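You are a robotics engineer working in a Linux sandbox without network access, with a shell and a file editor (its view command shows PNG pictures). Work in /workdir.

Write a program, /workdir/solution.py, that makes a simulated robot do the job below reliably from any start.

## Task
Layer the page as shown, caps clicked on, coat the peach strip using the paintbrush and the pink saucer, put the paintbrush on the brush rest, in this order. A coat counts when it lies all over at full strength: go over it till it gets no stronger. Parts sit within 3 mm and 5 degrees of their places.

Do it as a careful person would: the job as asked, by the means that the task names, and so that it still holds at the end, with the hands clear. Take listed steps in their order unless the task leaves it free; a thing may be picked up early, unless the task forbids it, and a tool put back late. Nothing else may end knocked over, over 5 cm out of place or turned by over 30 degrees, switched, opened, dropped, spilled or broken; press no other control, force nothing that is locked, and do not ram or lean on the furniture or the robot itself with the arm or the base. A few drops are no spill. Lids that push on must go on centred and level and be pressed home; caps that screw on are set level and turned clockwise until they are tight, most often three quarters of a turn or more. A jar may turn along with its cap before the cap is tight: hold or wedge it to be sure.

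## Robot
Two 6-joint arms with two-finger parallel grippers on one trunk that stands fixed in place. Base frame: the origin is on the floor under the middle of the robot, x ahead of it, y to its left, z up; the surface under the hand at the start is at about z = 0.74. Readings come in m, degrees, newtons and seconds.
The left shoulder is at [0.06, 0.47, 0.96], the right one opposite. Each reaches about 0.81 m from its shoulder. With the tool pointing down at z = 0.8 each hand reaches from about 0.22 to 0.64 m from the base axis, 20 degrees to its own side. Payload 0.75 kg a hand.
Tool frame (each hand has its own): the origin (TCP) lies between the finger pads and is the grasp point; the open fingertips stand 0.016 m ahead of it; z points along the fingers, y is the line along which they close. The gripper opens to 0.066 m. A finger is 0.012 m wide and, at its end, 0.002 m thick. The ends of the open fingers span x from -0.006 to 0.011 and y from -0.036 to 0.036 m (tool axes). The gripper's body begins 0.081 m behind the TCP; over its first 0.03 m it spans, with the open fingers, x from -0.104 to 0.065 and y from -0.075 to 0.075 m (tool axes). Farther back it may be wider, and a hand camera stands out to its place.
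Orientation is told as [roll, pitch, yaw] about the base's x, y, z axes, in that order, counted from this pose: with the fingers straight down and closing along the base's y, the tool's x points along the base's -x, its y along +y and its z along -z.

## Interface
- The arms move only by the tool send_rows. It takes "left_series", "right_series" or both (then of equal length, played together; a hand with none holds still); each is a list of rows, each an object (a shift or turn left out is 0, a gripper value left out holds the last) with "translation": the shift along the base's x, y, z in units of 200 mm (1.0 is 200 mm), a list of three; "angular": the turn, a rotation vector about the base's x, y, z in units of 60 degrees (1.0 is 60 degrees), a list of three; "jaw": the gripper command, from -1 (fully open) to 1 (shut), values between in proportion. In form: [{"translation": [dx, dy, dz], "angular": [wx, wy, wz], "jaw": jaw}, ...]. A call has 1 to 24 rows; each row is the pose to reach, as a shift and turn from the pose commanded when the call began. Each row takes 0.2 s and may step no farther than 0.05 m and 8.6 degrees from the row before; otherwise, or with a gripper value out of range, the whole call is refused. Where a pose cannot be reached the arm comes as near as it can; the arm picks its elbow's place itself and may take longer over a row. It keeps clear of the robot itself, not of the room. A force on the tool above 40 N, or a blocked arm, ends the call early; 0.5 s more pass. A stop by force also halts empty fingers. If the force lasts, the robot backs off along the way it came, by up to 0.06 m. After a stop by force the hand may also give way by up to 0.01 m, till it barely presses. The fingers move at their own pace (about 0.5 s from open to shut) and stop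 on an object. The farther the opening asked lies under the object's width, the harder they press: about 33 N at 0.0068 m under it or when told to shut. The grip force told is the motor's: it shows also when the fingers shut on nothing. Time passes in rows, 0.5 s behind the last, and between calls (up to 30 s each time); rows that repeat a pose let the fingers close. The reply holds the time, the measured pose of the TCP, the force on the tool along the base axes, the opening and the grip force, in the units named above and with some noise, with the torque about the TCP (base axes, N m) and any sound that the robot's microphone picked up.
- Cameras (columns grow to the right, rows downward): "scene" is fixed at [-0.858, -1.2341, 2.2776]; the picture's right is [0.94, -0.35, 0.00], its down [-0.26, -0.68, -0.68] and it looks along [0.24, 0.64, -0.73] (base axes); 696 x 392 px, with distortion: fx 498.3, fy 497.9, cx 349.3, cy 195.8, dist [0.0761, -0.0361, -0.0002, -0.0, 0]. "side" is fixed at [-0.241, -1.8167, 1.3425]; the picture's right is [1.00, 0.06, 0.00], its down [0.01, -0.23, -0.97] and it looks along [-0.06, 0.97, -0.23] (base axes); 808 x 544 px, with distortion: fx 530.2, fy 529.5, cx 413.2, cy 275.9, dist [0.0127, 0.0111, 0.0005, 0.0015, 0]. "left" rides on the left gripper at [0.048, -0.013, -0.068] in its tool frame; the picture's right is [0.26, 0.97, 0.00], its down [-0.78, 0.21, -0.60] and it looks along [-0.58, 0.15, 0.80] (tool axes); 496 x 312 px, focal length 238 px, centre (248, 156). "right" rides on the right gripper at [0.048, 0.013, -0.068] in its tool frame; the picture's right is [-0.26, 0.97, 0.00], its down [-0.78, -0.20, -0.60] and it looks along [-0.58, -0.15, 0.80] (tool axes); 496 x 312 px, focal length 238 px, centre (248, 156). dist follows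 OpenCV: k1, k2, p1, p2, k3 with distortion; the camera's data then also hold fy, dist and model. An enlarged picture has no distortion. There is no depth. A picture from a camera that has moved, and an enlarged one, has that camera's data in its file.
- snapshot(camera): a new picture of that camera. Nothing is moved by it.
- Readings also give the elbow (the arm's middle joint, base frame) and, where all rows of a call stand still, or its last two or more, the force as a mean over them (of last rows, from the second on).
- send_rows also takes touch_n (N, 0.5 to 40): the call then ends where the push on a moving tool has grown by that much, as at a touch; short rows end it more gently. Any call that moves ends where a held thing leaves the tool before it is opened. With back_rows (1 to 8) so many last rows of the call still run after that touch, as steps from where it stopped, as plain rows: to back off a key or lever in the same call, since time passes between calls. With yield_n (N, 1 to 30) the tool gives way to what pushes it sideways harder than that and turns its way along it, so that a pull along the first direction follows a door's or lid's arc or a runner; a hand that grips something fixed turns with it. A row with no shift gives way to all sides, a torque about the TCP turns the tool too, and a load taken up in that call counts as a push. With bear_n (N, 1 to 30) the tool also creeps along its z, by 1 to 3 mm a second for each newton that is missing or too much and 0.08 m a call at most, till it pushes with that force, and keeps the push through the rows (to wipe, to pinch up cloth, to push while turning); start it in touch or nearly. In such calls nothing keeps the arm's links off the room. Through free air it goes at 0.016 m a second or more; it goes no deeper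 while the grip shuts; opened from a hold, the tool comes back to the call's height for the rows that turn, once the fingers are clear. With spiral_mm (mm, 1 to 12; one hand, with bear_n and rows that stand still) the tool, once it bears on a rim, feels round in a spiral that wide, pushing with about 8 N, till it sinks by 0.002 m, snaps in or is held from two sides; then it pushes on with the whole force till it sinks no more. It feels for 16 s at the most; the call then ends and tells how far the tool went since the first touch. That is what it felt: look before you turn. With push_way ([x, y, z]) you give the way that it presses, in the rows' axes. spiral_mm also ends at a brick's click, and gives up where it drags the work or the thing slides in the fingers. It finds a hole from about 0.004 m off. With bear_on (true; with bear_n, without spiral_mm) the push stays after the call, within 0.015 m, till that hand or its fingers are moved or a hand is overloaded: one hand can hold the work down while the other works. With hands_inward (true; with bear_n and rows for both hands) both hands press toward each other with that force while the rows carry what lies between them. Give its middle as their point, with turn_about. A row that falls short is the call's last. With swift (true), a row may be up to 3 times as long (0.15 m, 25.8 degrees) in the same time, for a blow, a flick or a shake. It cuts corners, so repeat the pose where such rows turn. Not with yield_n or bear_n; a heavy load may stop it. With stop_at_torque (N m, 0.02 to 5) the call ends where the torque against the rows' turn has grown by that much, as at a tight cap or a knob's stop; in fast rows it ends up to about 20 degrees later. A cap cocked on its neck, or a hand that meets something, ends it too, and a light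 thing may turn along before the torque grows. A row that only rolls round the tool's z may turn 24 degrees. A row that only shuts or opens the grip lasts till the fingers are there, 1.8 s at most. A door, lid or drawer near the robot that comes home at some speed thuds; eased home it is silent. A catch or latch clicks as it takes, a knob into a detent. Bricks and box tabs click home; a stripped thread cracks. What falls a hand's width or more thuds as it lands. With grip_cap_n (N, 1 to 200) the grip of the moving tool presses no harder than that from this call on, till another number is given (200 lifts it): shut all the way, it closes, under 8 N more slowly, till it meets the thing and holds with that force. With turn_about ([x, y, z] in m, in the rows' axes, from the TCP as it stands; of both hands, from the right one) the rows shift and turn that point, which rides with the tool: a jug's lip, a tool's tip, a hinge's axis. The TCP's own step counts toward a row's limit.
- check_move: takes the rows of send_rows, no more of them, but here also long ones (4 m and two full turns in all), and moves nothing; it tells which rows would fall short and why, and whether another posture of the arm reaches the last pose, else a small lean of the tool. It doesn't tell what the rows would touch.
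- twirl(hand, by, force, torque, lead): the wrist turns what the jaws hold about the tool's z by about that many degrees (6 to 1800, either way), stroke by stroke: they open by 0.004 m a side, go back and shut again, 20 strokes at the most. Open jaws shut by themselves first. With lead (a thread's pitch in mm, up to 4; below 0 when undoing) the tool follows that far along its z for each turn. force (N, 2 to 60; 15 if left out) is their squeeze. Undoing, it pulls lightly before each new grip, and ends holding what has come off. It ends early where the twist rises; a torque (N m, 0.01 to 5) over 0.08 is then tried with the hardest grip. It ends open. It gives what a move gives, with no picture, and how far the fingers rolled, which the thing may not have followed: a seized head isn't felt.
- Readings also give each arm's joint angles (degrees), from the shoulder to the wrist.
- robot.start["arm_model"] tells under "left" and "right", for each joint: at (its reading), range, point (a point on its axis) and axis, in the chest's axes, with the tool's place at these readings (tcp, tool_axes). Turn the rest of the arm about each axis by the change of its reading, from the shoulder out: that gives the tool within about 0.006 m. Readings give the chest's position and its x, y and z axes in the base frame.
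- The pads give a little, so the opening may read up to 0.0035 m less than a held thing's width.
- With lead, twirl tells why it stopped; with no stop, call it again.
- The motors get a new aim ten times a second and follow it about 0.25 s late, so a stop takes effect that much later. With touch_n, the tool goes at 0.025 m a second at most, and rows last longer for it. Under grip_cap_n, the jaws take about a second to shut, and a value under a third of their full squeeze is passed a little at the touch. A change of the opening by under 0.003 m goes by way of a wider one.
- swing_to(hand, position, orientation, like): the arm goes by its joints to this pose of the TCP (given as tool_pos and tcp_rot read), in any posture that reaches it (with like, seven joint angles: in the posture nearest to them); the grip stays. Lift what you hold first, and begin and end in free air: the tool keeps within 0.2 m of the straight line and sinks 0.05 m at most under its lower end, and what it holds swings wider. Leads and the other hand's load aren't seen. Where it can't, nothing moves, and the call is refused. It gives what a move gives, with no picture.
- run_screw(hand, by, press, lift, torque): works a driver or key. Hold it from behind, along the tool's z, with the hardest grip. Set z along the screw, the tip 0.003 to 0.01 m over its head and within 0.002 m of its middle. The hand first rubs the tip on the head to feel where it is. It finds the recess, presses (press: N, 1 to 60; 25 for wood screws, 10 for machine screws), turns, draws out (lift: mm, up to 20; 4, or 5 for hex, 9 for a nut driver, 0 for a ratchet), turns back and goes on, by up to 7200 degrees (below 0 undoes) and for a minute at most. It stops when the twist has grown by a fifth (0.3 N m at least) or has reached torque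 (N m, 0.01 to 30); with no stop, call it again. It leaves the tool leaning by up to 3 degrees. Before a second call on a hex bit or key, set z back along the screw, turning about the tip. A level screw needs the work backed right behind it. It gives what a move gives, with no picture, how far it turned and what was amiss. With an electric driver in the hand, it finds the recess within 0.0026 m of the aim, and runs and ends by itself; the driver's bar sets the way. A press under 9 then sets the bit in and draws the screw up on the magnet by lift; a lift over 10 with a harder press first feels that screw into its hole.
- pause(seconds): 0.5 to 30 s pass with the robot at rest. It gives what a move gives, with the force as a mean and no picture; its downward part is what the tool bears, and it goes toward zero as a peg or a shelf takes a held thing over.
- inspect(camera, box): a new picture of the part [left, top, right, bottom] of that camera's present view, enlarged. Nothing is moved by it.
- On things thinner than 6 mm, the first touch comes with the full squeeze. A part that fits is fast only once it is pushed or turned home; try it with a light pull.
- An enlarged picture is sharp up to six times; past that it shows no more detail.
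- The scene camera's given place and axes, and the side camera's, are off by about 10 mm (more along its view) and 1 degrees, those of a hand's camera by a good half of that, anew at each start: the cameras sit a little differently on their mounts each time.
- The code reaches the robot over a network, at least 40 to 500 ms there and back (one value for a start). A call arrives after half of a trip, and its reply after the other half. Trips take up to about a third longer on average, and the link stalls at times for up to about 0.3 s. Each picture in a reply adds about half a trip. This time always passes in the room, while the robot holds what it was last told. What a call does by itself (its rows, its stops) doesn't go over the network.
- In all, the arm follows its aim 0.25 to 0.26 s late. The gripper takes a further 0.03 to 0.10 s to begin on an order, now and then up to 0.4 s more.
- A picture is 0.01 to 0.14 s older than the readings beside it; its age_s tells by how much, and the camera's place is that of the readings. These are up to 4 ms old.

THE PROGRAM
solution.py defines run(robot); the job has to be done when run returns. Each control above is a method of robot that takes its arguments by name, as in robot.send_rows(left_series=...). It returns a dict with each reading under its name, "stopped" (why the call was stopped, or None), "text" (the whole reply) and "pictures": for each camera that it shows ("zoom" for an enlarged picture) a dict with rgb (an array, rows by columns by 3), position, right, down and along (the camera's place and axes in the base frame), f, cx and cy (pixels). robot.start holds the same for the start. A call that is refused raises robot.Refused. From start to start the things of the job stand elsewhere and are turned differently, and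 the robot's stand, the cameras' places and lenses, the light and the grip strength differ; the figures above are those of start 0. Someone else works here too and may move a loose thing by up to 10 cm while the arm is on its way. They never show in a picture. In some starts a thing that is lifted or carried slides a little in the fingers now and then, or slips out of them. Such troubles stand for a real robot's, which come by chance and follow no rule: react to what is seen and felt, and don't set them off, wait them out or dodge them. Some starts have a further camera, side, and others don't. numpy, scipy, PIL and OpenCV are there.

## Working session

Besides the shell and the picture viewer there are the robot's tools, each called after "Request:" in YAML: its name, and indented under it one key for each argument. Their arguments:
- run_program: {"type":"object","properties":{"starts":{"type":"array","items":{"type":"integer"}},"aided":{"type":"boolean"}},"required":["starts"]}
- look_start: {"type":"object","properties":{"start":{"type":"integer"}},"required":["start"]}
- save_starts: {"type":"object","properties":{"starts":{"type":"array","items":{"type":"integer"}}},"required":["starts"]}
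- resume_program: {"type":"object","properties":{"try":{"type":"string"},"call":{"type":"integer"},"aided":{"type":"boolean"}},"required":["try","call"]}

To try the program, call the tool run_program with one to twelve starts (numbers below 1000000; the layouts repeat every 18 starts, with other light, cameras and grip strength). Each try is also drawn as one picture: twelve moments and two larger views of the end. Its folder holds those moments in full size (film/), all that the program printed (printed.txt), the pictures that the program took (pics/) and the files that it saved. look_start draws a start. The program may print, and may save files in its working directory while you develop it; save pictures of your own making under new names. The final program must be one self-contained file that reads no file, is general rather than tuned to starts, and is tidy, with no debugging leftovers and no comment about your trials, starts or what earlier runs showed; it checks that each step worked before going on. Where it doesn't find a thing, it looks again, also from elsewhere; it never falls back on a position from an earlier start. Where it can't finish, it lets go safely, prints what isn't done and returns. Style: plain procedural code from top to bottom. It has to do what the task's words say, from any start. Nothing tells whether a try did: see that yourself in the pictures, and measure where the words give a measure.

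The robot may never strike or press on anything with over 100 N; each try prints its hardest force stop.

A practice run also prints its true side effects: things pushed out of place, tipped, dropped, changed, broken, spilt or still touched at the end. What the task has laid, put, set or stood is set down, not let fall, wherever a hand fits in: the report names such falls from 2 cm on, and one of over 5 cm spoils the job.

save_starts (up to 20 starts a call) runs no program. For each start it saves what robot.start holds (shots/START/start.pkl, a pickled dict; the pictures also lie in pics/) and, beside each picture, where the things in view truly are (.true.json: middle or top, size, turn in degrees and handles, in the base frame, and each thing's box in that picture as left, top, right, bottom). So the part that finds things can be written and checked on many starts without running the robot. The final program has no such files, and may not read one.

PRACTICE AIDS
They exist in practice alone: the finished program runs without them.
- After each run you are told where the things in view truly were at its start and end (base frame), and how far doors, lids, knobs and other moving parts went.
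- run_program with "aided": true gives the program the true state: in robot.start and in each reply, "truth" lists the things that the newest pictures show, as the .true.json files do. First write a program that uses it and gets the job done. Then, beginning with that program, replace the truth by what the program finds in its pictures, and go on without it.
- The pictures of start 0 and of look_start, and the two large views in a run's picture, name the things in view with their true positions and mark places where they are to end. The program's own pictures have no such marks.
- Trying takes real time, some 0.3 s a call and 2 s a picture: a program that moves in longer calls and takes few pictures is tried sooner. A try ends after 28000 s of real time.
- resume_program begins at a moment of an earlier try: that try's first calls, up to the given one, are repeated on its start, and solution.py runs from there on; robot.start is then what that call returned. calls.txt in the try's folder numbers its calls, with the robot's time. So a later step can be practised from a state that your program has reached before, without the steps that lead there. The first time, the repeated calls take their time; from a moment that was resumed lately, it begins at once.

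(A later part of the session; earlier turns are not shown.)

```bash
cd /workdir; cat src/30_vision* src/40_calib*
```

```text
# ---------------------------------------------------------------- pictures

CUES = {"page": (0, 0, 0.7), "board": (-0.8, -0.8, 1.0), "blue": (-0.8, 0, 0.8), "peach": (0.9, 0, -0.35),
        "black": (0, -0.3, -0.7), "finger": (-0.4, -0.4, -0.2),
        "handle": (0.1, 0, 0.6), "ferrule": (0.1, 0, 0.6), "paint": (0.4, -1.0, 0.6), "bristles": (0.5, -1.0, 0.5)}


def view_of(arm, picture):
    axes = Rotation.from_matrix(np.array([picture["right"], picture["down"], picture["along"]]).T).as_matrix()
    told = pose(picture["position"], axes) @ inverse(arm.told_mount)
    rgb = cv2.GaussianBlur(picture["rgb"].astype(np.float32), (0, 0), 0.7)
    view = Record(arm=arm, rgb=rgb, f=picture["f"], centre=np.array([picture["cx"], picture["cy"]]) - 0.5,
                  q=backward(arm.side, shifted(told, -arm.base)), width=opening(arm), cues={})
    return place_view(view)


def place_view(view):
    """Work out where the camera was, and what its own fingers hide."""
    view.tool = tool_at(view.arm, view.q)
    view.eye = view.tool @ view.arm.mount
    if view.arm.held:
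        view.arm.held.pose = view.tool @ inverse(view.arm.grip)
    hidden = np.zeros(view.rgb.shape[:2], np.uint8)
    for side in (-1, 1):
        for parts in ((FINGER_TIP, FINGER_WAIST), (FINGER_WAIST, FINGER_ROOT)):
            fill(hidden, view, carry(view.tool, finger_points(view.width, side, *parts)))
    view.fingers = cv2.dilate(hidden, np.ones((7, 7))) > 0
    return view


def look(arm, at=None, span=0.1):
    """A picture of the hand's camera; with at, one enlarged to show that span around that place."""
    if at is None:
        reply = world.robot.snapshot(camera=arm.name)
    else:
        seen = carry(inverse(where(arm) @ arm.mount), at)
        half = np.clip(arm.focal * span / seen[2], 84, 496) / 2 * np.array([1, 312 / 496])
        middle = np.clip(arm.focal * seen[:2] / seen[2] + [248, 156], half, [496, 312] - half)
        reply = world.robot.inspect(camera=arm.name, box=[int(v) for v in np.r_[middle - half, middle + half]])
    return view_of(arm, next(iter(reply["pictures"].values())))


def project(view, points):
    seen = carry(inverse(view.eye), points)
    return view.f * seen[..., :2] / np.maximum(seen[..., 2:], MM) + view.centre


def depth(view, points):
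    return (np.asarray(points) - view.eye[:3, 3]) @ view.eye[:3, 2]


def in_picture(view, pixels, margin=1):
    return ((pixels >= margin) & (pixels <= np.array(view.rgb.shape[1::-1]) - 1 - margin)).all(-1)


def sample(image, pixels, order=1):
    return map_coordinates(image, [pixels[..., 1], pixels[..., 0]], order=order, mode="nearest")


def fill(mask, view, points):
    points = points[depth(view, points) > 0.008]
    if len(points) > 2:
        cv2.fillConvexPoly(mask, cv2.convexHull(project(view, points).round().astype(np.int32)), 1)
    return mask


def from_above(view, xs, ys, height):
    """The picture spread on a level grid (rows along x), and where it shows that level."""
    grid = np.dstack([*np.meshgrid(xs, ys, indexing="ij"), np.full((len(xs), len(ys)), height)])
    pixels = project(view, grid).astype(np.float32)
    shown = in_picture(view, pixels) & (depth(view, grid) > 0.02) & ~sample(view.fingers, pixels, 0)
    return cv2.remap(view.rgb, pixels[..., 0], pixels[..., 1], cv2.INTER_LINEAR), shown


def brassiness(rgb):
    return (rgb[..., 1] - rgb[..., 2]) / (rgb[..., 1] + 12)


def warmth(view, points):
    """How much more red than blue these points look, as far as the view shows them."""
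    pixels = project(view, points)
    pixels = pixels[in_picture(view, pixels) & ~sample(view.fingers, pixels, 0) & (depth(view, points) > 0.02)]
    return np.log((sample(view.rgb[..., 0], pixels) + 5) / (sample(view.rgb[..., 2], pixels) + 5))


def cue(view, kind):
    """A picture in which things of that kind are brighter than what is around them."""
    if kind not in view.cues:
        if kind in ("handle", "ferrule"):
            view.cues[kind] = 0.7 * view.rgb.min(-1)
        elif kind == "bristles":
            view.cues[kind] = 150 * view.rgb @ np.float32(CUES[kind]) / (view.rgb[..., 1] + 30)
        elif kind in CUES:
            view.cues[kind] = view.rgb @ np.float32(CUES[kind])
        else:
            view.cues[kind] = 100 * brassiness(view.rgb).clip(0.1, 0.52)
    return view.cues[kind]


def outline(view, points, spacing):
    """Points along the silhouette of a convex thing, with their pixels and outward normals."""
    points = points[depth(view, points) > 0.015]
    if len(points) < 4:
        return np.zeros((0, 3)), np.zeros((0, 2)), np.zeros((0, 2))
    ring = cv2.convexHull(project(view, points).astype(np.float32), returnPoints=False)[:, 0]
    corners = points[np.r_[ring, ring[0]]]
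    pixels, depths = project(view, corners), depth(view, corners)
    sides = np.diff(pixels, axis=0)
    run = np.r_[0, np.cumsum(norm(sides))]
    at = np.arange(spacing / 2, run[-1], spacing)
    i = np.searchsorted(run, at) - 1
    t = ((at - run[i]) / norm(sides)[i])[:, None]
    deep = t * depths[i, None] / (t * depths[i, None] + (1 - t) * depths[i + 1, None])
    found = pixels[i] + t * sides[i]
    keep = in_picture(view, found, 3)
    normals = sides[i, ::-1] * [1, -1] / norm(sides)[i, None]
    return (corners[i] + deep * (corners[i + 1] - corners[i]))[keep], found[keep], normals[keep]


def behind(view, points, things):
    """Which of these points lie behind the box around one of the things."""
    hidden = np.zeros(len(points), bool)
    for thing in things:
        into = inverse(thing.pose)
        eye = carry(into, view.eye[:3, 3])
        rays = carry(into, points) - eye + 1e-9
        bounds = np.array([thing.points.min(0) - [MM, MM, 0], thing.points.max(0) + [MM, MM, 0]])
        cuts = (bounds[:, None] - eye) / rays
        enter, leave = cuts.min(0).max(1), cuts.max(0).min(1)
        hidden |= (enter < leave) & (enter < 1 - 0.7 * MM / norm(rays)) & (leave > 0)
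    return hidden


def trace(view, thing, frame, reach, covers):
    """Seek the thing's edges within reach (pixels) of its silhouette at that pose.

    Returns the silhouette's points, the pixels found for them, their normals and all points that were sought.
    """
    points, pixels, normals = outline(view, carry(frame, thing.points), 4)
    if thing.kind == "finger":
        free = carry(inverse(frame), points)[:, 2] > FINGER_WAIST[0, 2] + 2 * MM
    else:
        back = carry(thing.pose @ inverse(frame), points)
        free = ~sample(view.fingers, pixels, 0) & ~behind(view, back, [c for c in covers if c is not thing])
    if thing in world.strips:
        rise = thing.points[:, 2].max() - carry(inverse(frame), points)[:, 2:]
        free &= ((pixels - project(view, points + rise * frame[:3, 2])) * normals).sum(1) < 1
    points, pixels, normals = points[free], pixels[free], normals[free]
    steps = np.arange(-reach - 1, reach + 1.1, 0.5)
    across = sample(cue(view, thing.kind), pixels[:, None] + steps[:, None] * normals[:, None])
    across = np.maximum.accumulate(across[:, ::-1], axis=1)[:, ::-1]
    if thing.kind not in CUES and reach < 6:
        across = np.minimum(across, across[:, -1:] + 22)
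    drop = across[:, :-2] - across[:, 2:]
    best = drop.argmax(1) if len(drop) else np.zeros(0, int)
    i = np.flatnonzero((best > 0) & (best < drop.shape[1] - 1) & (drop.max(1, initial=0) > (4 if thing.kind in CUES else 1.5)))
    if thing.kind == "black" and len(i):
        inside = across[i, np.maximum(best[i] - 3, 0)]
        i = i[inside > np.percentile(inside, 80) - 75]
    before, peak, after = (drop[i, best[i] + k] for k in (-1, 0, 1))
    out = steps[best[i] + 1] + 0.25 * (before - after) / (before - 2 * peak + after - 1e-6)
    return points[i], pixels[i] + out[:, None] * normals[i], normals[i], points


def align(pairs, frame, doubt, reach, covers=()):
    """Move things as one, about frame and within doubt, till their outlines fit; pairs holds (view, thing).

    Returns the move, its information matrix, and the edge points sought and those that fit, with their count and share.
    """
    moved = np.eye(4)
    for reach in [reach] + [r for r in (30, 20, 13, 9, 6, 4, 3, 2) if r <= reach]:
        traces = [(view, *trace(view, thing, moved @ thing.pose, reach, covers)) for view, thing in pairs]
        traces = [(view, carry(inverse(moved), points), *rest) for view, points, *rest in traces]
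        for _ in range(4):
            misses, slopes, now = [], [], moved @ frame
            for view, points, pixels, normals, _ in traces:
                points = carry(moved, points)
                shown = project(view, points)
                inward = -((shown - view.centre) * normals).sum(1, keepdims=True)
                pull = np.hstack([view.f * normals, inward]) / depth(view, points)[:, None]
                pull = pull @ view.eye[:3, :3].T @ now[:3, :3]
                misses.append(((pixels - shown) * normals).sum(1))
                slopes.append(np.hstack([pull, np.cross(carry(inverse(now), points), pull)]))
            misses, slopes = np.concatenate(misses), np.vstack(slopes)
            weights = 1 / (1 + (misses / (0.3 + reach / 6)) ** 2)
            information = slopes.T @ (slopes * weights[:, None])
            step = np.linalg.solve(information + np.diag(doubt ** -2),
                                   slopes.T @ (weights * misses) - difference(frame, now) / doubt ** 2)
            moved = now @ nudge(step) @ inverse(frame)
    fitting = carry(moved, np.vstack([found[1] for found in traces]))[abs(misses) < 1]
    sought = np.vstack([found[-1] for found in traces])
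    return Record(moved=moved, information=information, fitting=fitting, sought=sought,
                  count=len(fitting), share=len(fitting) / max(1, len(sought)))


def locate(views, thing, frame, doubt, reach, about=None):
    """Fit one thing to the views, from that pose on. The result also holds its pose and whether it is seen there."""
    parts = [body(kind, frame, points) for kind, points in PARTS.get(thing.kind, [(thing.kind, thing.points)])]
    pairs = [(view, part) for view in views for part in parts]
    fit = align(pairs, frame if about is None else about, doubt, reach, solids(thing))
    fit.pose, fit.seen = fit.moved @ frame, fit.count > 15 and fit.share > (0.35 if thing is world.right.held is world.brush else 0.45)
    if thing.kind in STRIP_WIDTH and thing not in (world.left.held, world.right.held):
        fitting, sought = (sum(abs(carry(inverse(fit.pose), points)[:, 0]) > STRIP_LENGTH / 2 - 0.3 * MM)
                           for points in (fit.fitting, fit.sought))
        fit.seen = fit.seen and fitting > 0.35 * sought - 3
    return fit

# ---------------------------------------------------------------- calibration

TOUR = {"left": ((-0.12, 0.36, 0.22, 0, -15), (-0.14, 0.25, 0.20, 0, -10), (-0.13, 0.10, 0.13, 35, 5), (-0.07, 0.14, 0.13, -50, 15),
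                 (0.0, 0.04, 0.22, -25, 0), (-0.08, 0.02, 0.12, -45, 30), (-0.14, 0.02, 0.2, -15, -15)),
        "right": ((-0.13, -0.05, 0.22, 10, -12), (-0.13, -0.06, 0.11, -20, 5), (-0.07, -0.07, 0.12, 50, 25),
                  (0.08, -0.12, 0.2, 25, -10), (0.02, -0.26, 0.2, 80, -20), (0.08, -0.38, 0.22, 0, -20),
                  (-0.13, -0.42, 0.22, 0, -20), (-0.17, -0.47, 0.18, 60, -25), (-0.13, -0.24, 0.22, 0, -20))}


def find_board(view):
    """Match the pattern of page and strips to the view. Returns the move from where it was expected."""
    cell = 0.005
    xs, ys = np.arange(-0.4, 0.9, cell), np.arange(-0.9, 0.9, cell)
    top, shown = from_above(view, xs, ys, PAGE_TOP)
    red, green, blue = cv2.split(cv2.blur(top, (3, 3)))
    level = np.median(green[shown]) if shown.any() else 128
    classes = np.dstack([blue - red > 8, (blue > level) & (abs(red - blue) < 0.16 * red),
                         (green < level) & (red > blue) & (red < 1.75 * blue)])
    classes = ((classes - 0.4) * shown[..., None]).astype(np.float32)
    best = (-np.inf, None)
    for yaw in np.arange(-18, 19, 3) * DEG:
        pattern = np.zeros((110, 190, 3), np.float32)
        layers = [(world.board, (0, 0, 0.4)), (world.page, (0, 1, 0))]
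        for thing, weight in layers + [(s, (2 * (s.kind == "blue"), 0, 0)) for s in world.strips]:
            cells = carry(pose(rotation=rz(yaw)) @ thing.pose, thing.points)[:, 1::-1] / cell + [95, 55]
            cv2.fillConvexPoly(pattern, cv2.convexHull(cells.round().astype(np.int32)), weight)
        _, score, _, (column, row) = cv2.minMaxLoc(cv2.matchTemplate(classes, pattern, cv2.TM_CCORR))
        if score > best[0]:
            best = (score, pose([xs[row + 55], ys[column + 95], 0], rz(yaw)))
    return best[1]


def landmarks():
    loose = (world.left.held, world.right.held)
    return [world.board, world.page] + [s for s in world.strips if s.kind != "black" and not s.lost and s not in loose]


def sight(view, reach=6, doubt=spread(3, 1), least=60):
    """Find the camera's true pose from the landmarks, and calibrate the arm anew with it."""
    fit = align([(view, thing) for thing in landmarks()], view.eye, doubt, reach, [world.board, world.page, *world.strips])
    if fit.count < least or fit.share < 0.35:
        return False
    unsure = np.linalg.inv(fit.information / 4 + np.diag(doubt ** -2))
    view.arm.sightings.append((view.q, inverse(fit.moved) @ view.eye, unsure))
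    calibrate(view.arm)
    place_view(view)
    return True


def calibrate(arm):
    """Fit the joints' offsets, the shoulder's place and the camera's mount to all sightings, the newest above all."""
    weights = [np.linalg.inv(np.linalg.cholesky(unsure + np.diag(spread(0.5, 0.12) ** 2)))
               for _, _, unsure in arm.sightings[:-1]]
    weights.append(np.linalg.inv(np.linalg.cholesky(arm.sightings[-1][2] + np.diag(spread(0.15, 0.06) ** 2))))
    height = arm.base[2] - TABLE_HEIGHT

    seen_mount, mount_weight = arm.seen_mount

    def misses(x):
        mount = seen_mount @ nudge(x[9:])
        found = [weight @ difference(eye, shifted(forward(arm.side, q + x[:6]), x[6:9]) @ mount)
                 for (q, eye, _), weight in zip(arm.sightings, weights)]
        return np.r_[np.concatenate(found), x[:6] / (3 * DEG), (x[8] - height) / 0.005, mount_weight @ x[9:]]

    x, trust = np.r_[arm.offsets, arm.shoulder, difference(seen_mount, arm.mount)], np.ones(6 * len(weights) + 13)
    for _ in range(6):
        now = misses(x)
        slopes = np.array([misses(x + step) - now for step in np.eye(len(x)) * 1e-5]).T / 1e-5
        step = np.linalg.lstsq(slopes * trust[:, None], -now * trust, rcond=None)[0]
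        x = x + step
        trust[:-13] = np.repeat((1 + (misses(x)[:-13].reshape(-1, 6) ** 2).sum(1) / 20) ** -0.5, 6)
        if abs(step).max() < 1e-4 and trust.min() > 0.7:
            break
    arm.offsets, arm.shoulder, arm.mount = x[:6], x[6:9], seen_mount @ nudge(x[9:])


def fit_mount(arm, views):
    """Find where the camera sits on the hand from the outlines of the fingers at several openings."""
    best = None
    for shift in np.vstack([np.zeros(3), np.eye(3), -np.eye(3)]) * 8 * MM:
        arm.mount = shifted(arm.told_mount, shift)
        pairs = [(place_view(view), body("finger", view.tool, finger_points(view.width, side, FINGER_TIP, FINGER_WAIST)))
                 for view in views for side in (-1, 1)]
        fit = align(pairs, views[0].eye, spread(8, 0.7), 30)
        if best is None or fit.count > best[0].count:
            best = (fit, inverse(views[0].tool) @ inverse(fit.moved) @ views[0].eye)
        if fit.share > 0.85:
            break
    fit, arm.mount = best
    arm.seen_mount = (arm.mount, np.linalg.cholesky(fit.information + np.diag(spread(8, 0.7) ** -2)).T)
    return fit.share > 0.7


def find_self(arm, view):
    """A sighting for an arm that isn't calibrated yet."""
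    if arm.sightings and sight(view, 13, spread(20, 3), 80):
        return True
    view.eye = inverse(find_board(view)) @ view.eye
    return sight(view, 13, spread(30, 6), 100)


def tour(arm):
    """Views of this arm's half of the table, from several sides."""
    make_way(arm)
    arm.jaw, views = arm.jaw if arm.held else WIDEST, []
    for x, y, z, yaw, pitch in TOUR[arm.name]:
        travel(arm, within_reach(arm, hand_pose([x, y, z], yaw * DEG, pitch * DEG)))
        views.append(look(arm))
        find_self(arm, views[-1])
    return [place_view(view) for view in views]


def calibrate_arm(arm):
    """Find the board and the arm's own errors. Returns the views taken on the way."""
    make_way(arm)
    for ahead, across in ((0.27, 0.42), (0.33, 0.42), (0.27, 0.28), (0.33, 0.55), (0.22, 0.5)):
        travel(arm, hand_pose(arm.shoulder + [ahead, across * arm.side, 0.0]))
        views = []
        for width in (0.012, 0.038, WIDEST):
            set_jaw(arm, width)
            views.append(look(arm))
        if fit_mount(arm, views) and find_self(arm, place_view(views[-1])):
            break
    else:
        raise Trouble("the %s camera doesn't find the board" % arm.name)
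    views = views[-1:] + tour(arm)
    if len(arm.sightings) < 4:
        raise Trouble("the %s camera loses sight of the board" % arm.name)
    page = carry(world.page.pose, 0.8 * world.page.points)
    arm.white = np.median(np.concatenate([warmth(place_view(view), page) for view in views]))
    return views
```

```bash
cd /workdir; cat src/50_find* src/60_hand*
```

```text
# ---------------------------------------------------------------- finding things

def sight_line(view, pixel, heights, above):
    """Where the ray through this pixel first comes that near to the ground."""
    ray = view.eye[:3, :3] @ np.r_[(pixel - view.centre) / view.f, 1]
    points = view.eye[:3, 3] + np.arange(0.03, 0.6, 0.001)[:, None] * ray / norm(ray)
    low = np.flatnonzero(height_over(heights, points) < above)
    return points[low[0]] if len(low) else None


def floor():
    """The height of what a cap may stand on."""
    return relief(world.brush, world.saucer, *world.caps, *world.posts, *world.fixtures[1:])[0]


def on_table(place):
    return -0.28 < place[0] < 0.26 and -0.63 < place[1] < 0.6 and place[2] < 0.06


def brass_spots(view):
    """Places in this view where there may be a loose cap."""
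    heights, brass = floor(), brassiness(view.rgb)
    around = cv2.medianBlur((brass.clip(0, 1) * 255).astype(np.uint8), 41) / 255
    mask = cv2.morphologyEx(np.uint8((brass > 0.42) & (brass > around + 0.1) & ~view.fingers), cv2.MORPH_CLOSE, np.ones((5, 5)))
    _, _, stats, middles = cv2.connectedComponentsWithStats(mask)
    spots = []
    for (_, _, wide, high, area), middle in zip(stats[1:], middles[1:]):
        place = sight_line(view, middle, heights, 6.5 * MM)
        if place is not None and on_table(place) and min(norm(p.pose[:2, 3] - place[:2]) for p in world.posts) > 0.011:
            size = view.f * 0.014 / depth(view, place)
            if size > 8 and area > 0.15 * size ** 2 and max(wide, high) < 3 * size:
                spots.append(place)
    return spots


def face_shades(view, frame, height, radii):
    """The brightness of a cap's face on rings of these radii."""
    pixels = project(view, carry(frame, turned([(r, height) for r in radii])))
    return np.log(sample(view.rgb[..., 1], pixels) + 10).reshape(len(radii), -1)


def fit_cap(view, place):
    """The cap near that place, be it upright, lying or upside down; None if there is none."""
    grounds = np.unique(height_at(floor(), place + turned(((0, 0), (6, 0)), 8)))
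    ray = (place - view.eye[:3, 3]) / norm(place - view.eye[:3, 3])
    attitudes = [(np.eye(3), 6, 0.5), (ry(np.pi), 6, 0.5)] + [(rz(a * DEG) @ ry(np.pi / 2), 7, 15) for a in range(0, 360, 30)]
    best, best_score = None, -np.inf
    for ground, (rotation, height, turning) in product(grounds, attitudes):
        middle = place + ray * (ground + height * MM - place[2]) / ray[2]
        cap = body("cap", pose(middle, rotation), CAP, checked=True)
        fit = locate([view], cap, cap.pose, np.r_[4 * MM, 4 * MM, 0.7 * MM, DEG, DEG, turning * DEG], 13, pose(middle))
        cap.pose, cap.lost = fit.pose, not fit.seen
        facing = ray @ cap.pose[:3, 2]
        face = -6 if facing > 0 else 4.8
        rim = np.mean(np.ptp(face_shades(view, cap.pose, face, (6.1, 7, 7.9)), axis=0) > 0.08)
        flat = face_shades(view, cap.pose, face, (4.7, 5.4))
        inner = face_shades(view, cap.pose, face, (2.4, 3, 3.3, 3.6))
        hole = np.mean(flat.min(0) - inner.min(0) > 0.1 + 2 * np.ptp(flat, axis=0))
        score = fit.share + 0.15 * rim + np.clip(1.5 * facing, -0.5, 0.5) * (hole - 0.35) - 0.35 * np.clip(-1.5 * facing, 0, 0.5)
        if score > best_score and (rotation[2, 2] > -0.5 or hole > 0.5):
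            best, best_score = cap, score
    return None if best.lost else best


def likely_poses(views, kind, length, width, height, count):
    """Where a level bar of that size and kind stands out best in the views."""
    cell, half = 0.002, 340
    xs = ys = cell * np.arange(-half, half)
    rows = abs(xs) < 0.3
    total, weight = np.zeros((2, len(xs), len(ys)), np.float32)
    for view in views:
        top, shown = from_above(view, xs[rows], ys, height)
        near = shown / (((xs[rows, None] - view.eye[0, 3]) ** 2 + (ys - view.eye[1, 3]) ** 2 + 0.02) ** 3).astype(np.float32)
        top = top @ np.float32(CUES[kind])
        total[rows] += near * (abs(top - cv2.blur(top, (7, 7))) if kind == "black" else top)
        weight[rows] += near
    image = np.where(weight > 0, total / (weight + 1e-9), total.sum() / (weight.sum() + 1e-9)).astype(np.float32)
    long, wide, found = round(length / cell), round(width / cell), []
    for yaw in np.arange(0, np.pi, 4 * DEG) if length > width else [0]:
        to_board = cv2.getRotationMatrix2D((half, half), yaw / DEG, 1)
        level = cv2.warpAffine(image, to_board, image.shape, flags=cv2.WARP_INVERSE_MAP | cv2.INTER_LINEAR, borderMode=cv2.BORDER_REPLICATE)
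        sides, ends = cv2.blur(level, (3, long)), cv2.blur(level, (wide, 3))
        sides = np.maximum(np.roll(sides, wide // 2 + 4, 1), np.roll(sides, -(wide // 2) - 4, 1))
        ends = np.maximum(np.roll(ends, long // 2 + 4, 0), np.roll(ends, -(long // 2) - 4, 0))
        score = cv2.blur(level, (wide, long)) - 0.8 * sides - 0.2 * ends
        for _ in range(count):
            _, best, _, (column, row) = cv2.minMaxLoc(score)
            cv2.circle(score, (column, row), 15, -np.inf, -1)
            found.append((best, pose(rz(yaw) @ [xs[row], ys[column], height], rz(yaw))))
    poses = []
    for _, frame in sorted(found, key=lambda pair: -pair[0]):
        if on_table(frame[:3, 3]) and all(norm(frame[:3, 3] - other[:3, 3]) > 0.03 for other in poses):
            poses.append(frame)
    return poses[:count]


def lay_flat(brush):
    """A brush that is seen about flat on level ground, its rest or the supports, lies exactly so."""
    axis = np.linspace([-0.09, 0, 0], [0.09, 0, 0], 7)
    grounds = height_at(floor(), carry(brush.pose, axis))
    heights = [(grounds[0] + 6.8 * MM, 1.2 * DEG)] * int(np.ptp(grounds) < MM) + [(seat[2, 3], 0) for seat in (ON_REST, ON_SUPPORTS) if lies_on(brush, seat)]
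    for height, slope in heights:
        flat = brush_pose([*brush.pose[:2, 3], height], bearing(brush.pose[:, 0]), slope)
        if norm(carry(flat, axis) - carry(brush.pose, axis)).max() < 0.007:
            brush.pose = flat


def lies_on(brush, seat):
    supports = np.array([[-0.046, 0, 0], [0.044, 0, 0]])
    return (abs(carry(brush.pose, supports) - carry(seat, supports)) < [0.025, 0.008, 0.007]).all()


def hue_shares(views, strip, frame):
    """How much of a strip's face at that pose has the right hue in these views, piece by piece along it."""
    shares, (low, high) = [], STRIP_WARMTH[strip.kind]
    for x in np.linspace(-0.086, 0.086, 8):
        piece = carry(frame, block((0.024, STRIP_WIDTH[strip.kind] - 0.008, 0), 0.004) + [x, 0, LAYER])
        hues = np.concatenate([warmth(view, piece) - view.arm.white for view in views])
        shares += [np.mean((hues > low) & (hues < high))] if len(hues) else []
    return np.array(shares or [0])


def strip_fits(strip, views):
    """Fits of a strip to the views: where it stands out, where it was, and on posts or supports, flat or on edge."""
    frames = [frame for height in (0.016, 0.034)
              for frame in likely_poses(views, strip.kind, STRIP_LENGTH, STRIP_WIDTH[strip.kind], height, 5)]
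    frames = [pose(frame[:3, 3] - LAYER * UP, rz(wrap(bearing(frame[:, 0]), np.pi))) for frame in frames]
    frames += [pose([0, y, PAGE_TOP + 2 * LAYER]) for y in (-POST_Y, 0, POST_Y)] + [pose([0, y, PAGE_TOP]) for _, y in SUPPLY]
    fits, doubt = [], np.r_[8 * MM, 6 * MM, 8 * MM, 10 * DEG, 4 * DEG, 4 * DEG]
    for frame, roll in product(frames + [strip.pose], (0, -20, 20, -35, 35)):
        if hue_shares(views, strip, frame).mean() > 0.6:
            fit = locate(views, strip, frame @ pose(rotation=rx(roll * DEG)), doubt, 13)
            fit = locate(views, strip, fit.pose, doubt / 2, 6)
            fit.count *= (hue_shares(views, strip, fit.pose).min() - 0.35) / (0.1 + norm((fit.pose - strip.pose)[:2, 3])) / (2 + tilt(fit.pose))
            fits += [fit] * int(carry(fit.pose, strip.points)[:, 2].min() > -0.004)
    return fits


def find(thing, views):
    """Seek a strip, the brush or the saucer all over these views."""
    if thing is world.brush:
        doubt = np.r_[12 * MM, 5 * MM, 8 * MM, 5 * DEG, 8 * DEG, 4 * DEG]
        fits = [locate(views, thing, frame @ pose(rotation=rz(way)), doubt, 13)
                for frame in likely_poses(views, "handle", 0.19, 0.012, 0.024, 3) for way in (0, np.pi)]
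    elif thing is world.saucer:
        doubt = np.r_[8 * MM, 8 * MM, 5 * MM, 8 * DEG, 8 * DEG, 0.1 * DEG]
        fits = [locate(views, thing, shifted(frame, -4 * MM * UP), doubt, 13)
                for frame in likely_poses(views, "paint", 0.056, 0.056, 0.018, 1)]
    else:
        fits = strip_fits(thing, views)
    twins = [other for other in things() if other.kind == thing.kind and other is not thing]
    fits = [fit for fit in fits if fit.seen and fit.count > 0 and all(norm(twin.pose[:2, 3] - fit.pose[:2, 3]) > 0.025 for twin in twins)]
    if fits:
        thing.pose, thing.lost = max(fits, key=lambda fit: fit.count).pose, False
        if thing is world.brush:
            lay_flat(thing)
    return bool(fits)


def nearer_arm(place):
    return min(world.left, world.right, key=lambda arm: norm(place[:2] - arm.shoulder[:2]))


def look_at(arm, place, distance, way=0):
    """A picture from that far off, as steep as can be, with the hand turned by about way degrees.

    An empty hand looks between its fingers, a full one past them.
    """
    ray = arm.mount[:3, :3] @ [0.5, -0.4, 1] if arm.held else np.array([0, 0, 0.016]) - arm.mount[:3, 3]
    aim = pose(-arm.mount[:3, 3] - distance * ray / norm(ray))
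    arm.jaw = arm.jaw if arm.held else WIDEST
    heights, points, outward = relief(arm.held)[-1], laden_hand(arm), bearing(place - arm.shoulder)
    for yaw, pitch in sorted(product(range(-150, 151, 30), range(-25, 40, 10)), key=lambda pair: abs(pair[0] - way) / 5 + pair[1]):
        tool = hand_pose(place, outward + yaw * DEG, pitch * DEG) @ aim
        if slack(arm, tool) > 0 and height_over(heights, carry(tool, points)).min() > 0.01:
            break
    else:
        tool = within_reach(arm, hand_pose(place + distance * UP, outward))
    make_way(arm)
    travel(arm, tool)
    view = look(arm)
    sight(view)
    return view


def look_around(place):
    return [look_at(nearer_arm(place), place + [0, by, 0], 0.27, way) for by, way in ((0, 0), (0.08, 60), (-0.08, -60))]


def seek(thing):
    """Find a lost thing again: around its last place, or else anywhere on the table."""
    if thing.lost and not find(thing, look_around(thing.pose[:3, 3])):
        if not any(find(thing, tour(arm)) for arm in (world.right, world.left)):
            raise Trouble("the %s isn't to be found" % NAMES[thing.kind])


def loose_caps():
    return [cap for cap in world.caps if all(post.cap is not cap for post in world.posts)]


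def note_caps(views):
    """Note where the views show brass that isn't accounted for, the most often seen first."""
    spots = np.array([spot for view in views for spot in brass_spots(view)])
    for near in sorted((spots[norm(spots - spot) < 0.012] for spot in spots), key=len, reverse=True):
        place = np.median(near, axis=0)
        if all(norm(cap.pose[:2, 3] - place[:2]) > 0.013 for cap in world.caps):
            world.caps.append(body("cap", pose(place), CAP, checked=False))


def check_cap(cap):
    """Look closely at what seems to be a cap. It is put right or struck off."""
    place = cap.pose[:3, 3]
    arm, found = nearer_arm(place), None
    spots = [spot for spot in brass_spots(look_at(arm, place, 0.16)) if norm(spot - place) < 0.02]
    world.caps.remove(cap)
    if spots:
        place = min(spots, key=lambda spot: norm(spot - place))
        found = fit_cap(look(arm, place), place)
    if found and all(norm(other.pose[:3, 3] - found.pose[:3, 3]) > 0.008 for other in world.caps if other.checked):
        world.caps.append(found)


# ---------------------------------------------------------------- picking and placing

def grasp(point, yaw, pitch, lowest):
    """The tool's pose with the pads' middle line through point and the fingertips' lowest corner at that height."""
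    tool = hand_pose(point, yaw, pitch) @ pose([-PAD_MIDDLE, 0, 0])
    return tool @ pose([0, 0, (carry(tool, FINGER_TIP)[:, 2].min() - lowest) / np.cos(pitch)])


def ease(arm, tool, points, heights):
    """How easily the hand, given by these points, comes down to that pose: up to 2; minus infinity if it can't.

    A pose like one at which something has failed counts less.
    """
    spare = slack(arm, tool)
    if spare > 0:
        spare = min(spare, slack(arm, shifted(tool, HOVER * UP)))
    free = room(heights, carry(tool, points)) if spare > 0 else -1
    if free < 0:
        return -np.inf
    failures = sum(abs((failed - tool)[:3] * [1, 1, 1, 15]).max() < 0.2 for failed in world.failures)
    return 0.8 * np.sqrt(min(spare / (15 * DEG), 1)) + 1.2 * np.sqrt(min(free / (6 * MM), 1)) - 0.6 * failures


def best(plans):
    return max((plan for plan in plans if plan and plan.score > -np.inf), key=lambda plan: plan.score, default=None)


def see_before_gripping(arm, thing):
    """Find the thing under the hand. Returns how it lies off the pose it was thought to have."""
    view, place = look(arm), thing.pose[:3, 3]
    sight(view)
    if thing.kind == "cap":
        turning = 8 if abs(thing.pose[2, 2]) < 0.5 else 0.1
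        fit = locate([look(arm, place)], thing, thing.pose, np.r_[3 * MM, 3 * MM, 0.15 * MM, 0.1 * DEG, 0.1 * DEG, turning * DEG], 20, pose(place))
    else:
        doubt = np.r_[3 * MM, 3 * MM, 0.4 * MM, DEG, 0.3 * DEG, 1.5 * DEG] if thing is world.brush else spread(3, 1.5)
        fit = locate([view], thing, thing.pose, doubt, 9)
    if not fit.seen:
        thing.lost = True
        raise Setback("the %s has moved" % NAMES[thing.kind])
    return fit.moved


def take(plan):
    """Pick up plan.thing with plan.arm at plan.tool, coming with the fingers plan.width apart."""
    arm, thing = plan.arm, plan.thing
    make_way(arm)
    arm.jaw = max(plan.width, 0.038)
    travel(arm, shifted(plan.tool, HOVER * UP))
    moved = see_before_gripping(arm, thing)
    thing.pose, tool = moved @ thing.pose, moved @ plan.tool
    if norm(tool[:3, 3] - plan.tool[:3, 3]) > 8 * MM:
        raise Setback("the %s has moved" % NAMES[thing.kind])
    arm.jaw = plan.width
    world.failures.append(plan.tool)
    move(arm, shifted(tool, 0.012 * UP), step=0.01)
    if settle(arm, shifted(tool, 0.012 * UP), 2 * MM, FINGER_TIP) > 6 * MM:
        raise Setback("the hand doesn't get to the " + NAMES[thing.kind])
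    move(arm, tool, step=0.005)
    settle(arm, tool, MM, FINGER_TIP, 3)
    if push(arm) > TOUCH:
        send(arm, [command_for(arm, told_joints(arm), AT_REST)])
    set_jaw(arm, 0, 10 if thing.kind in STRIP_WIDTH else 200)
    if abs(opening(arm) + 0.002 - WIDTH[thing.kind]) > 0.005:
        thing.lost = True
        let_go(arm, plan.width)
        raise Setback("the fingers missed the " + NAMES[thing.kind])
    world.failures.pop()
    arm.held, arm.source = thing, Record(pose=thing.pose, tool=tool, width=plan.width)
    arm.grip = inverse(thing.pose) @ tool @ pose(difference(tool, where(arm))[:3] * [1, 0, 1])


def fit_grip(arm, view, grips, pivot, doubt):
    """Find how the held thing sits in the fingers: near one of these grips, but for a slip about the pivot (tool's frame)."""
    thing, tool, fits = arm.held, where(arm), []
    for grip, (more, reach) in product(grips, ((0.5, 9), (1, 20), (2, 30))):
        fit = locate([view], thing, tool @ inverse(grip), doubt * more, reach, tool @ pivot)
        fit.score = fit.count - 1.5 * norm(difference(tool @ pivot, fit.moved @ tool @ pivot) / doubt) ** 2
        fit.score -= abs(grip - grips[0])[0, 3] / MM
        fits.append(fit)
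    fit = best(fit for fit in fits if fit.seen)
    if not fit:
        raise Setback("the %s sits badly in the fingers" % NAMES[thing.kind])
    thing.pose, arm.grip = fit.pose, inverse(fit.pose) @ tool


def see_held(arm, slides=(0,)):
    """Look at a strip or a cap in the fingers, allowing for these slides along its x. Returns the view."""
    view = look(arm)
    sight(view)
    if arm.held.kind == "cap":
        view = look(arm, arm.held.pose[:3, 3] - 0.015 * UP)
    fit_grip(arm, view, [shifted(arm.grip, [by, 0, 0]) for by in slides], pose(), np.array([3 * MM, 0.6 * MM, 3 * MM, DEG, 4 * DEG, DEG]))
    return view


def let_go(arm, width):
    """Open the fingers to that width and draw them up and clear, along their pads."""
    if arm.held:
        arm.held.pose, arm.held = where(arm) @ inverse(arm.grip), None
    set_jaw(arm, width)
    across = where(arm)[:3, 1]
    move(arm, within_reach(arm, shifted(where(arm), HOVER * (UP - across[2] * across))), step=0.012)


def set_down(arm, tool, width):
    """Carry what is held till the tool is at that pose, and let go of it."""
    travel(arm, shifted(tool, 0.012 * UP))
    settle(arm, shifted(tool, 0.012 * UP), 2 * MM)
    move(arm, tool, step=0.004)
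    let_go(arm, width)


def put_back(arm):
    """Set what is held down where it came from."""
    thing = arm.held
    if thing:
        laying = thing is world.brush and plan_laying(arm.source.pose, arm.grip, relief(thing))
        set_down(arm, laying.tool if laying else shifted(arm.source.tool, 2 * MM * UP), arm.source.width)
        thing.lost = True


def keep_trying(step, *arguments):
    """Do the step; after a setback, empty the hands and begin it again."""
    for attempt in range(8):
        try:
            for arm in (world.left, world.right) if attempt else ():
                put_back(arm)
            return step(*arguments)
        except Setback as setback:
            reason = str(setback)
    raise Trouble(reason)
```

```bash
cd /workdir; cat src/70_strips* src/80_caps*
```

```text
# ---------------------------------------------------------------- the strips

HOLES = np.array([[-POST_X, 0, 0], [POST_X, 0, 0]])


def lies_at(strip, frame):
    """Whether the strip has both holes where they are at that pose; on posts they can't be off by just a little."""
    gaps = abs(carry(strip.pose, HOLES) - carry(frame, HOLES))
    return (gaps < [0.006, 0.004, 0.004]).all() and tilt(strip.pose) < 15 * DEG


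def on_journal(strip):
    return abs(strip.pose[1, 3]) < 0.11


def plan_strip(strip, source, seat):
    """The best way to take the strip from the source pose to the seat, or None."""
    width = min(WIDEST, STRIP_WIDTH[strip.kind] + 0.014)
    heights, points, plans = relief(strip), hand_points(width), []
    for arm, x, pitch, deep in product((world.left, world.right), (-0.073, -0.03, 0.0, 0.04), range(0, 51, 10), (1, 0)):
        lowest = -(1.2 + 4.8 * np.sin(pitch * DEG)) * MM if deep else 0.7 * MM
        grip, drop = grasp([x, 0, LAYER / 2], 0, pitch * DEG, lowest), 1.2 * MM - min(lowest, -0.8 * MM)
        score = ease(arm, source @ grip, points, heights) + ease(arm, shifted(seat @ grip, drop * UP), points, heights)
        score += 2 * deep - abs(pitch - 10) / (40 if deep else 15) - 16 * x - norm(source[:2, 3] - seat[:2, 3])
        plans.append(Record(score=score, arm=arm, thing=strip, tool=source @ grip, grip=grip, width=width, seat=seat, drop=drop))
    return best(plans)


def move_strip(plan):
    """Take a strip and lower it to its seat, its holes over the posts."""
    arm, strip, seat = plan.arm, plan.thing, plan.seat
    take(plan)
    tops = [post.pose[2, 3] + POST_FREE for post in world.posts if abs(post.pose[1, 3] - seat[1, 3]) < 0.01]
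    for attempt in range(4):
        travel(arm, shifted(seat @ arm.grip, (0.05 - seat[2, 3]) * UP))
        see_held(arm, (0, -7 * MM, 7 * MM) if attempt else (0,))
        holes = carry(inverse(arm.grip), HOLES)
        settle(arm, shifted(seat @ arm.grip, (max(tops, default=0.03) + 0.003 - seat[2, 3]) * UP), points=holes)
        move(arm, shifted(seat @ arm.grip, plan.drop * UP), step=0.004)
        if carry(where(arm), holes)[:, 2].max() < seat[2, 3] + plan.drop + 0.004:
            break
        move(arm, shifted(where(arm), 0.02 * UP), step=0.01)
    else:
        raise Setback("the %s doesn't go over its posts" % NAMES[strip.kind])
    let_go(arm, min(WIDEST, STRIP_WIDTH[strip.kind] + 0.010))
    strip.lost, view = True, look(arm)
    sight(view)
    fit = locate([view], strip, seat, spread(3, 1.5), 9)
    strip.pose = fit.pose
    if not (fit.seen and lies_at(strip, seat)):
        raise Setback("the %s doesn't lie in its place" % NAMES[strip.kind])
    strip.lost = False


def stops_for(strip):
    """Where a strip may wait on its way: on supports that are wide enough or, if narrow, beside the posts on a blue strip."""
    stops = [pose([0, y, PAGE_TOP]) for kind, y in SUPPLY if STRIP_WIDTH[kind] > STRIP_WIDTH[strip.kind] - 0.003]
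    stops += [pose([-0.035, y, PAGE_TOP + LAYER]) for y in (-0.063, 0.063) if strip.kind == "black"]
    heights = relief(strip)[0]
    return [stop for stop in stops if (height_over(heights, carry(stop, strip.points)) > -MM).all()]


def right_strip(strip):
    """Take a strip that lies aslant as if it lay flatter, and let it down on supports; or first make room beside it."""
    roll = np.arcsin(strip.pose[2, 1])
    edge = pose([0, -np.sign(roll) * STRIP_WIDTH[strip.kind] / 2, 0])
    stops = [stop for stop in stops_for(strip) if stop[2, 3] == PAGE_TOP]
    for lift, share in product((0, 2 * MM, 4 * MM), (1, 0.7, 0.5, 0.3)):
        source = shifted(strip.pose @ edge @ pose(rotation=rx(-share * roll)) @ inverse(edge), lift * UP)
        plan = best(plan_strip(strip, source, stop) for stop in stops)
        if plan:
            plan.tool = shifted(plan.tool, -lift * UP)
            take(plan)
            set_down(plan.arm, shifted(plan.seat @ plan.grip, plan.drop * UP), plan.width)
            strip.lost = True
            return
    y = strip.pose[1, 3]
    plan = best(plan_strip(other, other.pose, stop) for other in world.strips
                if other is not strip and not on_journal(other) and abs(other.pose[1, 3] - y) < 0.09
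                for stop in stops_for(other) if abs(stop[1, 3] - y) > 0.11 and stop[2, 3] == PAGE_TOP)
    if not plan:
        raise Trouble("no arm can bring the %s to its place" % NAMES[strip.kind])
    move_strip(plan)


def lay_layer(level):
    """Lay the strips of one layer. A place that no one arm can serve comes first; its strip goes by way of a stop."""
    kind, places = LAYERS[level]
    strips = [strip for strip in world.strips if strip.kind == kind]
    seats = [pose([0, y, PAGE_TOP + level * LAYER]) for y in places]
    for _ in range(10):
        for strip in world.strips:
            seek(strip)
        for strip in strips:
            strip.pose = next((seat for seat in seats if lies_at(strip, seat)), strip.pose)
        empty = [seat for seat in seats if not any(lies_at(strip, seat) for strip in strips)]
        if not empty:
            return
        loose = [strip for strip in strips if not any(lies_at(strip, seat) for seat in seats)]
        loose = list(filter(on_journal, loose)) or loose
        plans = [best(plan_strip(strip, strip.pose, seat) for strip in loose) for seat in empty]
        unserved = [seat for seat, plan in zip(empty, plans) if not plan and not on_journal(loose[0])]
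        relays = [plan_strip(strip, strip.pose, stop) for strip, seat in product(loose, unserved)
                  for stop in stops_for(strip) if plan_strip(strip, stop, seat)]
        plan = best(relays) or best(plans)
        if plan:
            move_strip(plan)
        else:
            right_strip(max(loose, key=lambda strip: tilt(strip.pose)))
    raise Trouble("the %s doesn't stay in its place" % NAMES[kind])


# ---------------------------------------------------------------- the caps

CAP_PITCHES = (0, 10, 20, 27, 34, 40, 45, -15, -30)
CAP_OPENINGS, CAP_RELEASE = (0.03, 0.023), 0.021


def cap_grasp(middle, yaw, pitch, above):
    """The tool's pose on an upright cap, with the fingertips that far above its bottom."""
    return grasp(middle + (above / 2 + 0.5 * MM) * UP, yaw, pitch * DEG, middle[2] - 6 * MM + above)


def turn_to_cap(arm, middle, pitch, above, widths, heights):
    """The best heading and opening of the hand at an upright cap."""
    plans = []
    for width, yaw in product(widths, range(-150, 151, 15)):
        tool = cap_grasp(middle, bearing(middle - arm.shoulder) + yaw * DEG, pitch, above)
        score = ease(arm, tool, hand_points(width), heights) - abs(yaw) / 400 + 50 * (width - widths[0])
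        plans.append(Record(score=score, arm=arm, tool=tool, width=width, pitch=pitch, above=above))
    return best(plans)


def ways_to_seat(post):
    """How the arms could hold a cap on this post, the best way first."""
    heights, middle = relief(post), post.pose[:3, 3] + 6 * MM * UP
    ways = [turn_to_cap(arm, middle, pitch, above, [CAP_RELEASE], heights)
            for arm, pitch, above in product((world.right, world.left), CAP_PITCHES[:-2], (3.5 * MM, 5 * MM))]
    for way in filter(None, ways):
        way.score -= (way.pitch / 40) ** 2 + 150 * way.above
    return sorted(filter(None, ways), key=lambda way: -way.score)


def plan_seating(cap, ways):
    """The best way to take this cap straight to its post, or None."""
    heights, plans = relief(cap), []
    for way in ways if tilt(cap.pose) < 20 * DEG else ():
        plan = turn_to_cap(way.arm, cap.pose[:3, 3], way.pitch, way.above, CAP_OPENINGS, heights)
        if plan:
            plan.score, plan.thing, plan.way = plan.score + way.score, cap, way
            plans.append(plan)
    return best(plans)


def free_spots(heights, arms, count=8):
    """Places on the bare board with room for a cap and the fingers, as near to these arms as can be."""
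    ring = turned(((0, 0), (12, 0)), 8)
    spots = [np.array([x, y, BOARD_TOP]) for x, y in product(np.arange(-0.13, 0.131, 0.02), np.arange(-0.4, 0.401, 0.02))]
    spots = [spot for spot in spots if (abs(height_at(heights[::len(ROOMS) - 1], spot + ring) - BOARD_TOP) < MM).all()]
    return sorted(spots, key=lambda spot: max(abs(norm(spot[:2] - arm.shoulder[:2]) - 0.45) for arm in arms))[:count]


def takes_for_standing(arm, cap, heights):
    """Ways to grip a cap, each with the hand's pitch at which it is then set down nearer to upright.

    Where something stands in the way, the fingers take it a little to one side, or less deep.
    """
    middle, axis, takes = cap.pose[:3, 3], cap.pose[:3, 2], []
    if axis[2] > 0.5:
        for pitch, above, aside in product(CAP_PITCHES, (3 * MM, 5.5 * MM), turned(((0, 0), (2.5, 0)), 4)[3:]):
            plan = turn_to_cap(arm, middle + aside, pitch, above, CAP_OPENINGS, heights)
            if plan:
                plan.score -= 120 * (above - 3 * MM + norm(aside))
                takes.append((plan, pitch))
        return takes
    lying = axis[2] > -0.5
    yaws = bearing(axis) + np.arange(4) * np.pi / 2 if lying else np.arange(0, 360, 20) * DEG
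    asides = np.outer([0, 2, 4, -2], axis) * MM if lying else turned(((0, 0), (2.5, 0)), 4)[3:]
    for yaw, pitch, width, aside, above in product(yaws, (-42, -34, -25, -15, 0, 20, 30, 40, 48), CAP_OPENINGS, asides, (0, 2 * MM)):
        tool = grasp(middle + aside, yaw, pitch * DEG, middle[2] - 5 * MM + above)
        score = ease(arm, tool, hand_points(width), heights) + 50 * (width - CAP_OPENINGS[0]) - 120 * norm(aside) - 250 * above
        plan = Record(score=score, tool=tool, width=width, pitch=pitch)
        way = round(-axis @ rz(yaw)[:, 0]) if lying else np.sign(pitch)
        takes += [(plan, pitch - way * by) for by in (0, 65, 75, 85) if -42 <= pitch - way * by <= 48 and score > -np.inf]
    return takes


def plan_standing(cap, seater):
    """The best way to turn a cap toward upright, or to bring it where that arm can get at it; None if there is none."""
    heights, plans = relief(cap), []
    for arm in (world.right, world.left):
        takes = takes_for_standing(arm, cap, heights)
        takes = sorted(takes, key=lambda take: take[0].score + abs(take[0].pitch - take[1]) / 25, reverse=True)[:12]
        for spot, (plan, pitch), yaw in product(free_spots(heights, (arm, seater)), takes, range(-120, 121, 30)):
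            tool = hand_pose(spot, bearing(spot - arm.shoulder) + yaw * DEG, pitch * DEG)
            held = tool @ inverse(plan.tool) @ cap.pose
            lowest = min(carry(held, CAP)[:, 2].min(), carry(tool, FINGER_TIP)[:, 2].min())
            tool = shifted(tool, np.r_[spot[:2] - held[:2, 3], BOARD_TOP + 1.5 * MM - lowest])
            score = plan.score + ease(arm, tool, hand_points(CAP_OPENINGS[-1]), heights) - abs(yaw) / 400 - (pitch / 60) ** 2
            score += abs(plan.pitch - pitch) / 25 - 8 * max(norm(spot[:2] - seater.shoulder[:2]), 0.5)
            plans.append(Record(score=score, arm=arm, thing=cap, tool=plan.tool, width=plan.width, goal=tool))
    return best(plans)


def seat_cap(plan, post):
    """Take a cap and press it on the post till it clicks."""
    arm, cap = plan.arm, plan.thing
    take(plan)
    seat = pose(post.pose[:3, 3] + 6 * MM * UP, plan.way.tool[:3, :3] @ arm.grip[:3, :3].T)
    for offset in np.array([(0, 0, 0), (0, 0, 0), (1.5, 0, 0), (-1.5, 0, 0)]) * MM:
        travel(arm, within_reach(arm, shifted(seat @ arm.grip, 0.022 * UP)))
        view = see_held(arm)
        fit = locate([view], post, post.pose, np.r_[MM, MM, 0.5 * MM, np.full(3, 0.1 * DEG)], 13)
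        goal = shifted(seat @ arm.grip, offset + (fit.pose - post.pose)[:3, 3] * (fit.share > 0.5))
        if slack(arm, goal) < -DEG or height_over(relief(cap, post)[0], carry(goal, hand_points(opening(arm)))).min() < 0:
            break
        if settle(arm, shifted(goal, 0.011 * UP), points=carry(inverse(arm.grip), [-6 * MM * UP])) > 2.5 * MM:
            continue
        world.sounds = []
        move(arm, shifted(goal, 0.004 * UP), step=0.003)
        press(arm, goal, 12)
        if world.sounds[-1:] != ["snap"] and where(arm)[2, 3] < goal[2, 3] + 0.004:
            press(arm, goal, 22)
        if world.sounds[-1:] == ["snap"]:
            let_go(arm, CAP_RELEASE)
            cap.pose, post.cap = seat, cap
            return
        move(arm, shifted(where(arm), 0.015 * UP), step=0.005)
    world.failures.append(plan.way.tool)
    raise Setback("a cap doesn't click on its post")


def bears_cap(view, post):
    inside = fill(np.zeros(view.fingers.shape, np.uint8), view, carry(shifted(post.pose, 6 * MM * UP), CAP)) & ~view.fingers > 0
    return np.sum(brassiness(view.rgb)[inside] > 0.35) > 0.35 * inside.sum()


def press_home(post, way):
    """Press on a cap that has been left on its post, with the tips of the shut fingers."""
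    arm, corners = way.arm, carry(way.tool, FINGER_TIP[::2])
    goal = shifted(way.tool, post.pose[:3, 3] + 0.012 * UP - corners[corners[:, 2] < corners[:, 2].min() + MM].mean(0))
    arm.jaw = 0
    travel(arm, shifted(goal, 0.012 * UP))
    settle(arm, shifted(goal, 0.012 * UP), points=FINGER_TIP)
    move(arm, shifted(goal, 0.004 * UP), step=0.003)
    press(arm, goal, 22)
    let_go(arm, 0)


def stock_caps():
    """Look closely at all that may be a cap, and search the table if that leaves none."""
    for cap in loose_caps():
        if cap.lost:
            world.caps.remove(cap)
            note_caps(look_around(cap.pose[:3, 3]))
    for arm in (None, world.right, world.left, world.right):
        if arm:
            note_caps(tour(arm))
        for cap in loose_caps():
            if not cap.checked:
                check_cap(cap)
        if loose_caps():
            return
    raise Trouble("no more caps are to be found")


def cap_post(post):
    """Put a cap on this post. Where no upright cap is in easy reach, one is first stood up or brought nearer."""
    ways = ways_to_seat(post)
    if not ways:
        raise Trouble("a post is out of reach")
    for cap in loose_caps():
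        if cap.lost and norm(cap.pose[:2, 3] - post.pose[:2, 3]) < 0.02 and bears_cap(look_at(ways[0].arm, post.pose[:3, 3], 0.14), post):
            press_home(post, ways[0])
            cap.pose, cap.lost, post.cap = shifted(post.pose, 6 * MM * UP), False, cap
            return
    for margin in (0.5, 0.5, 0.5, 0.9, 0.9, 3, 3):
        stock_caps()
        caps = sorted(loose_caps(), key=lambda cap: tilt(cap.pose) + norm(cap.pose[:2, 3] - ways[0].arm.shoulder[:2]))
        plan = best(plan_seating(cap, [way for way in ways if way.score > ways[0].score - margin][:10]) for cap in caps)
        if plan:
            return seat_cap(plan, post)
        plan = next(filter(None, (plan_standing(cap, ways[0].arm) for cap in caps)), None)
        if plan:
            take(plan)
            set_down(plan.arm, plan.goal, CAP_OPENINGS[-1])
            plan.thing.checked = False
    raise Trouble("the caps that are left can't be gripped")
```

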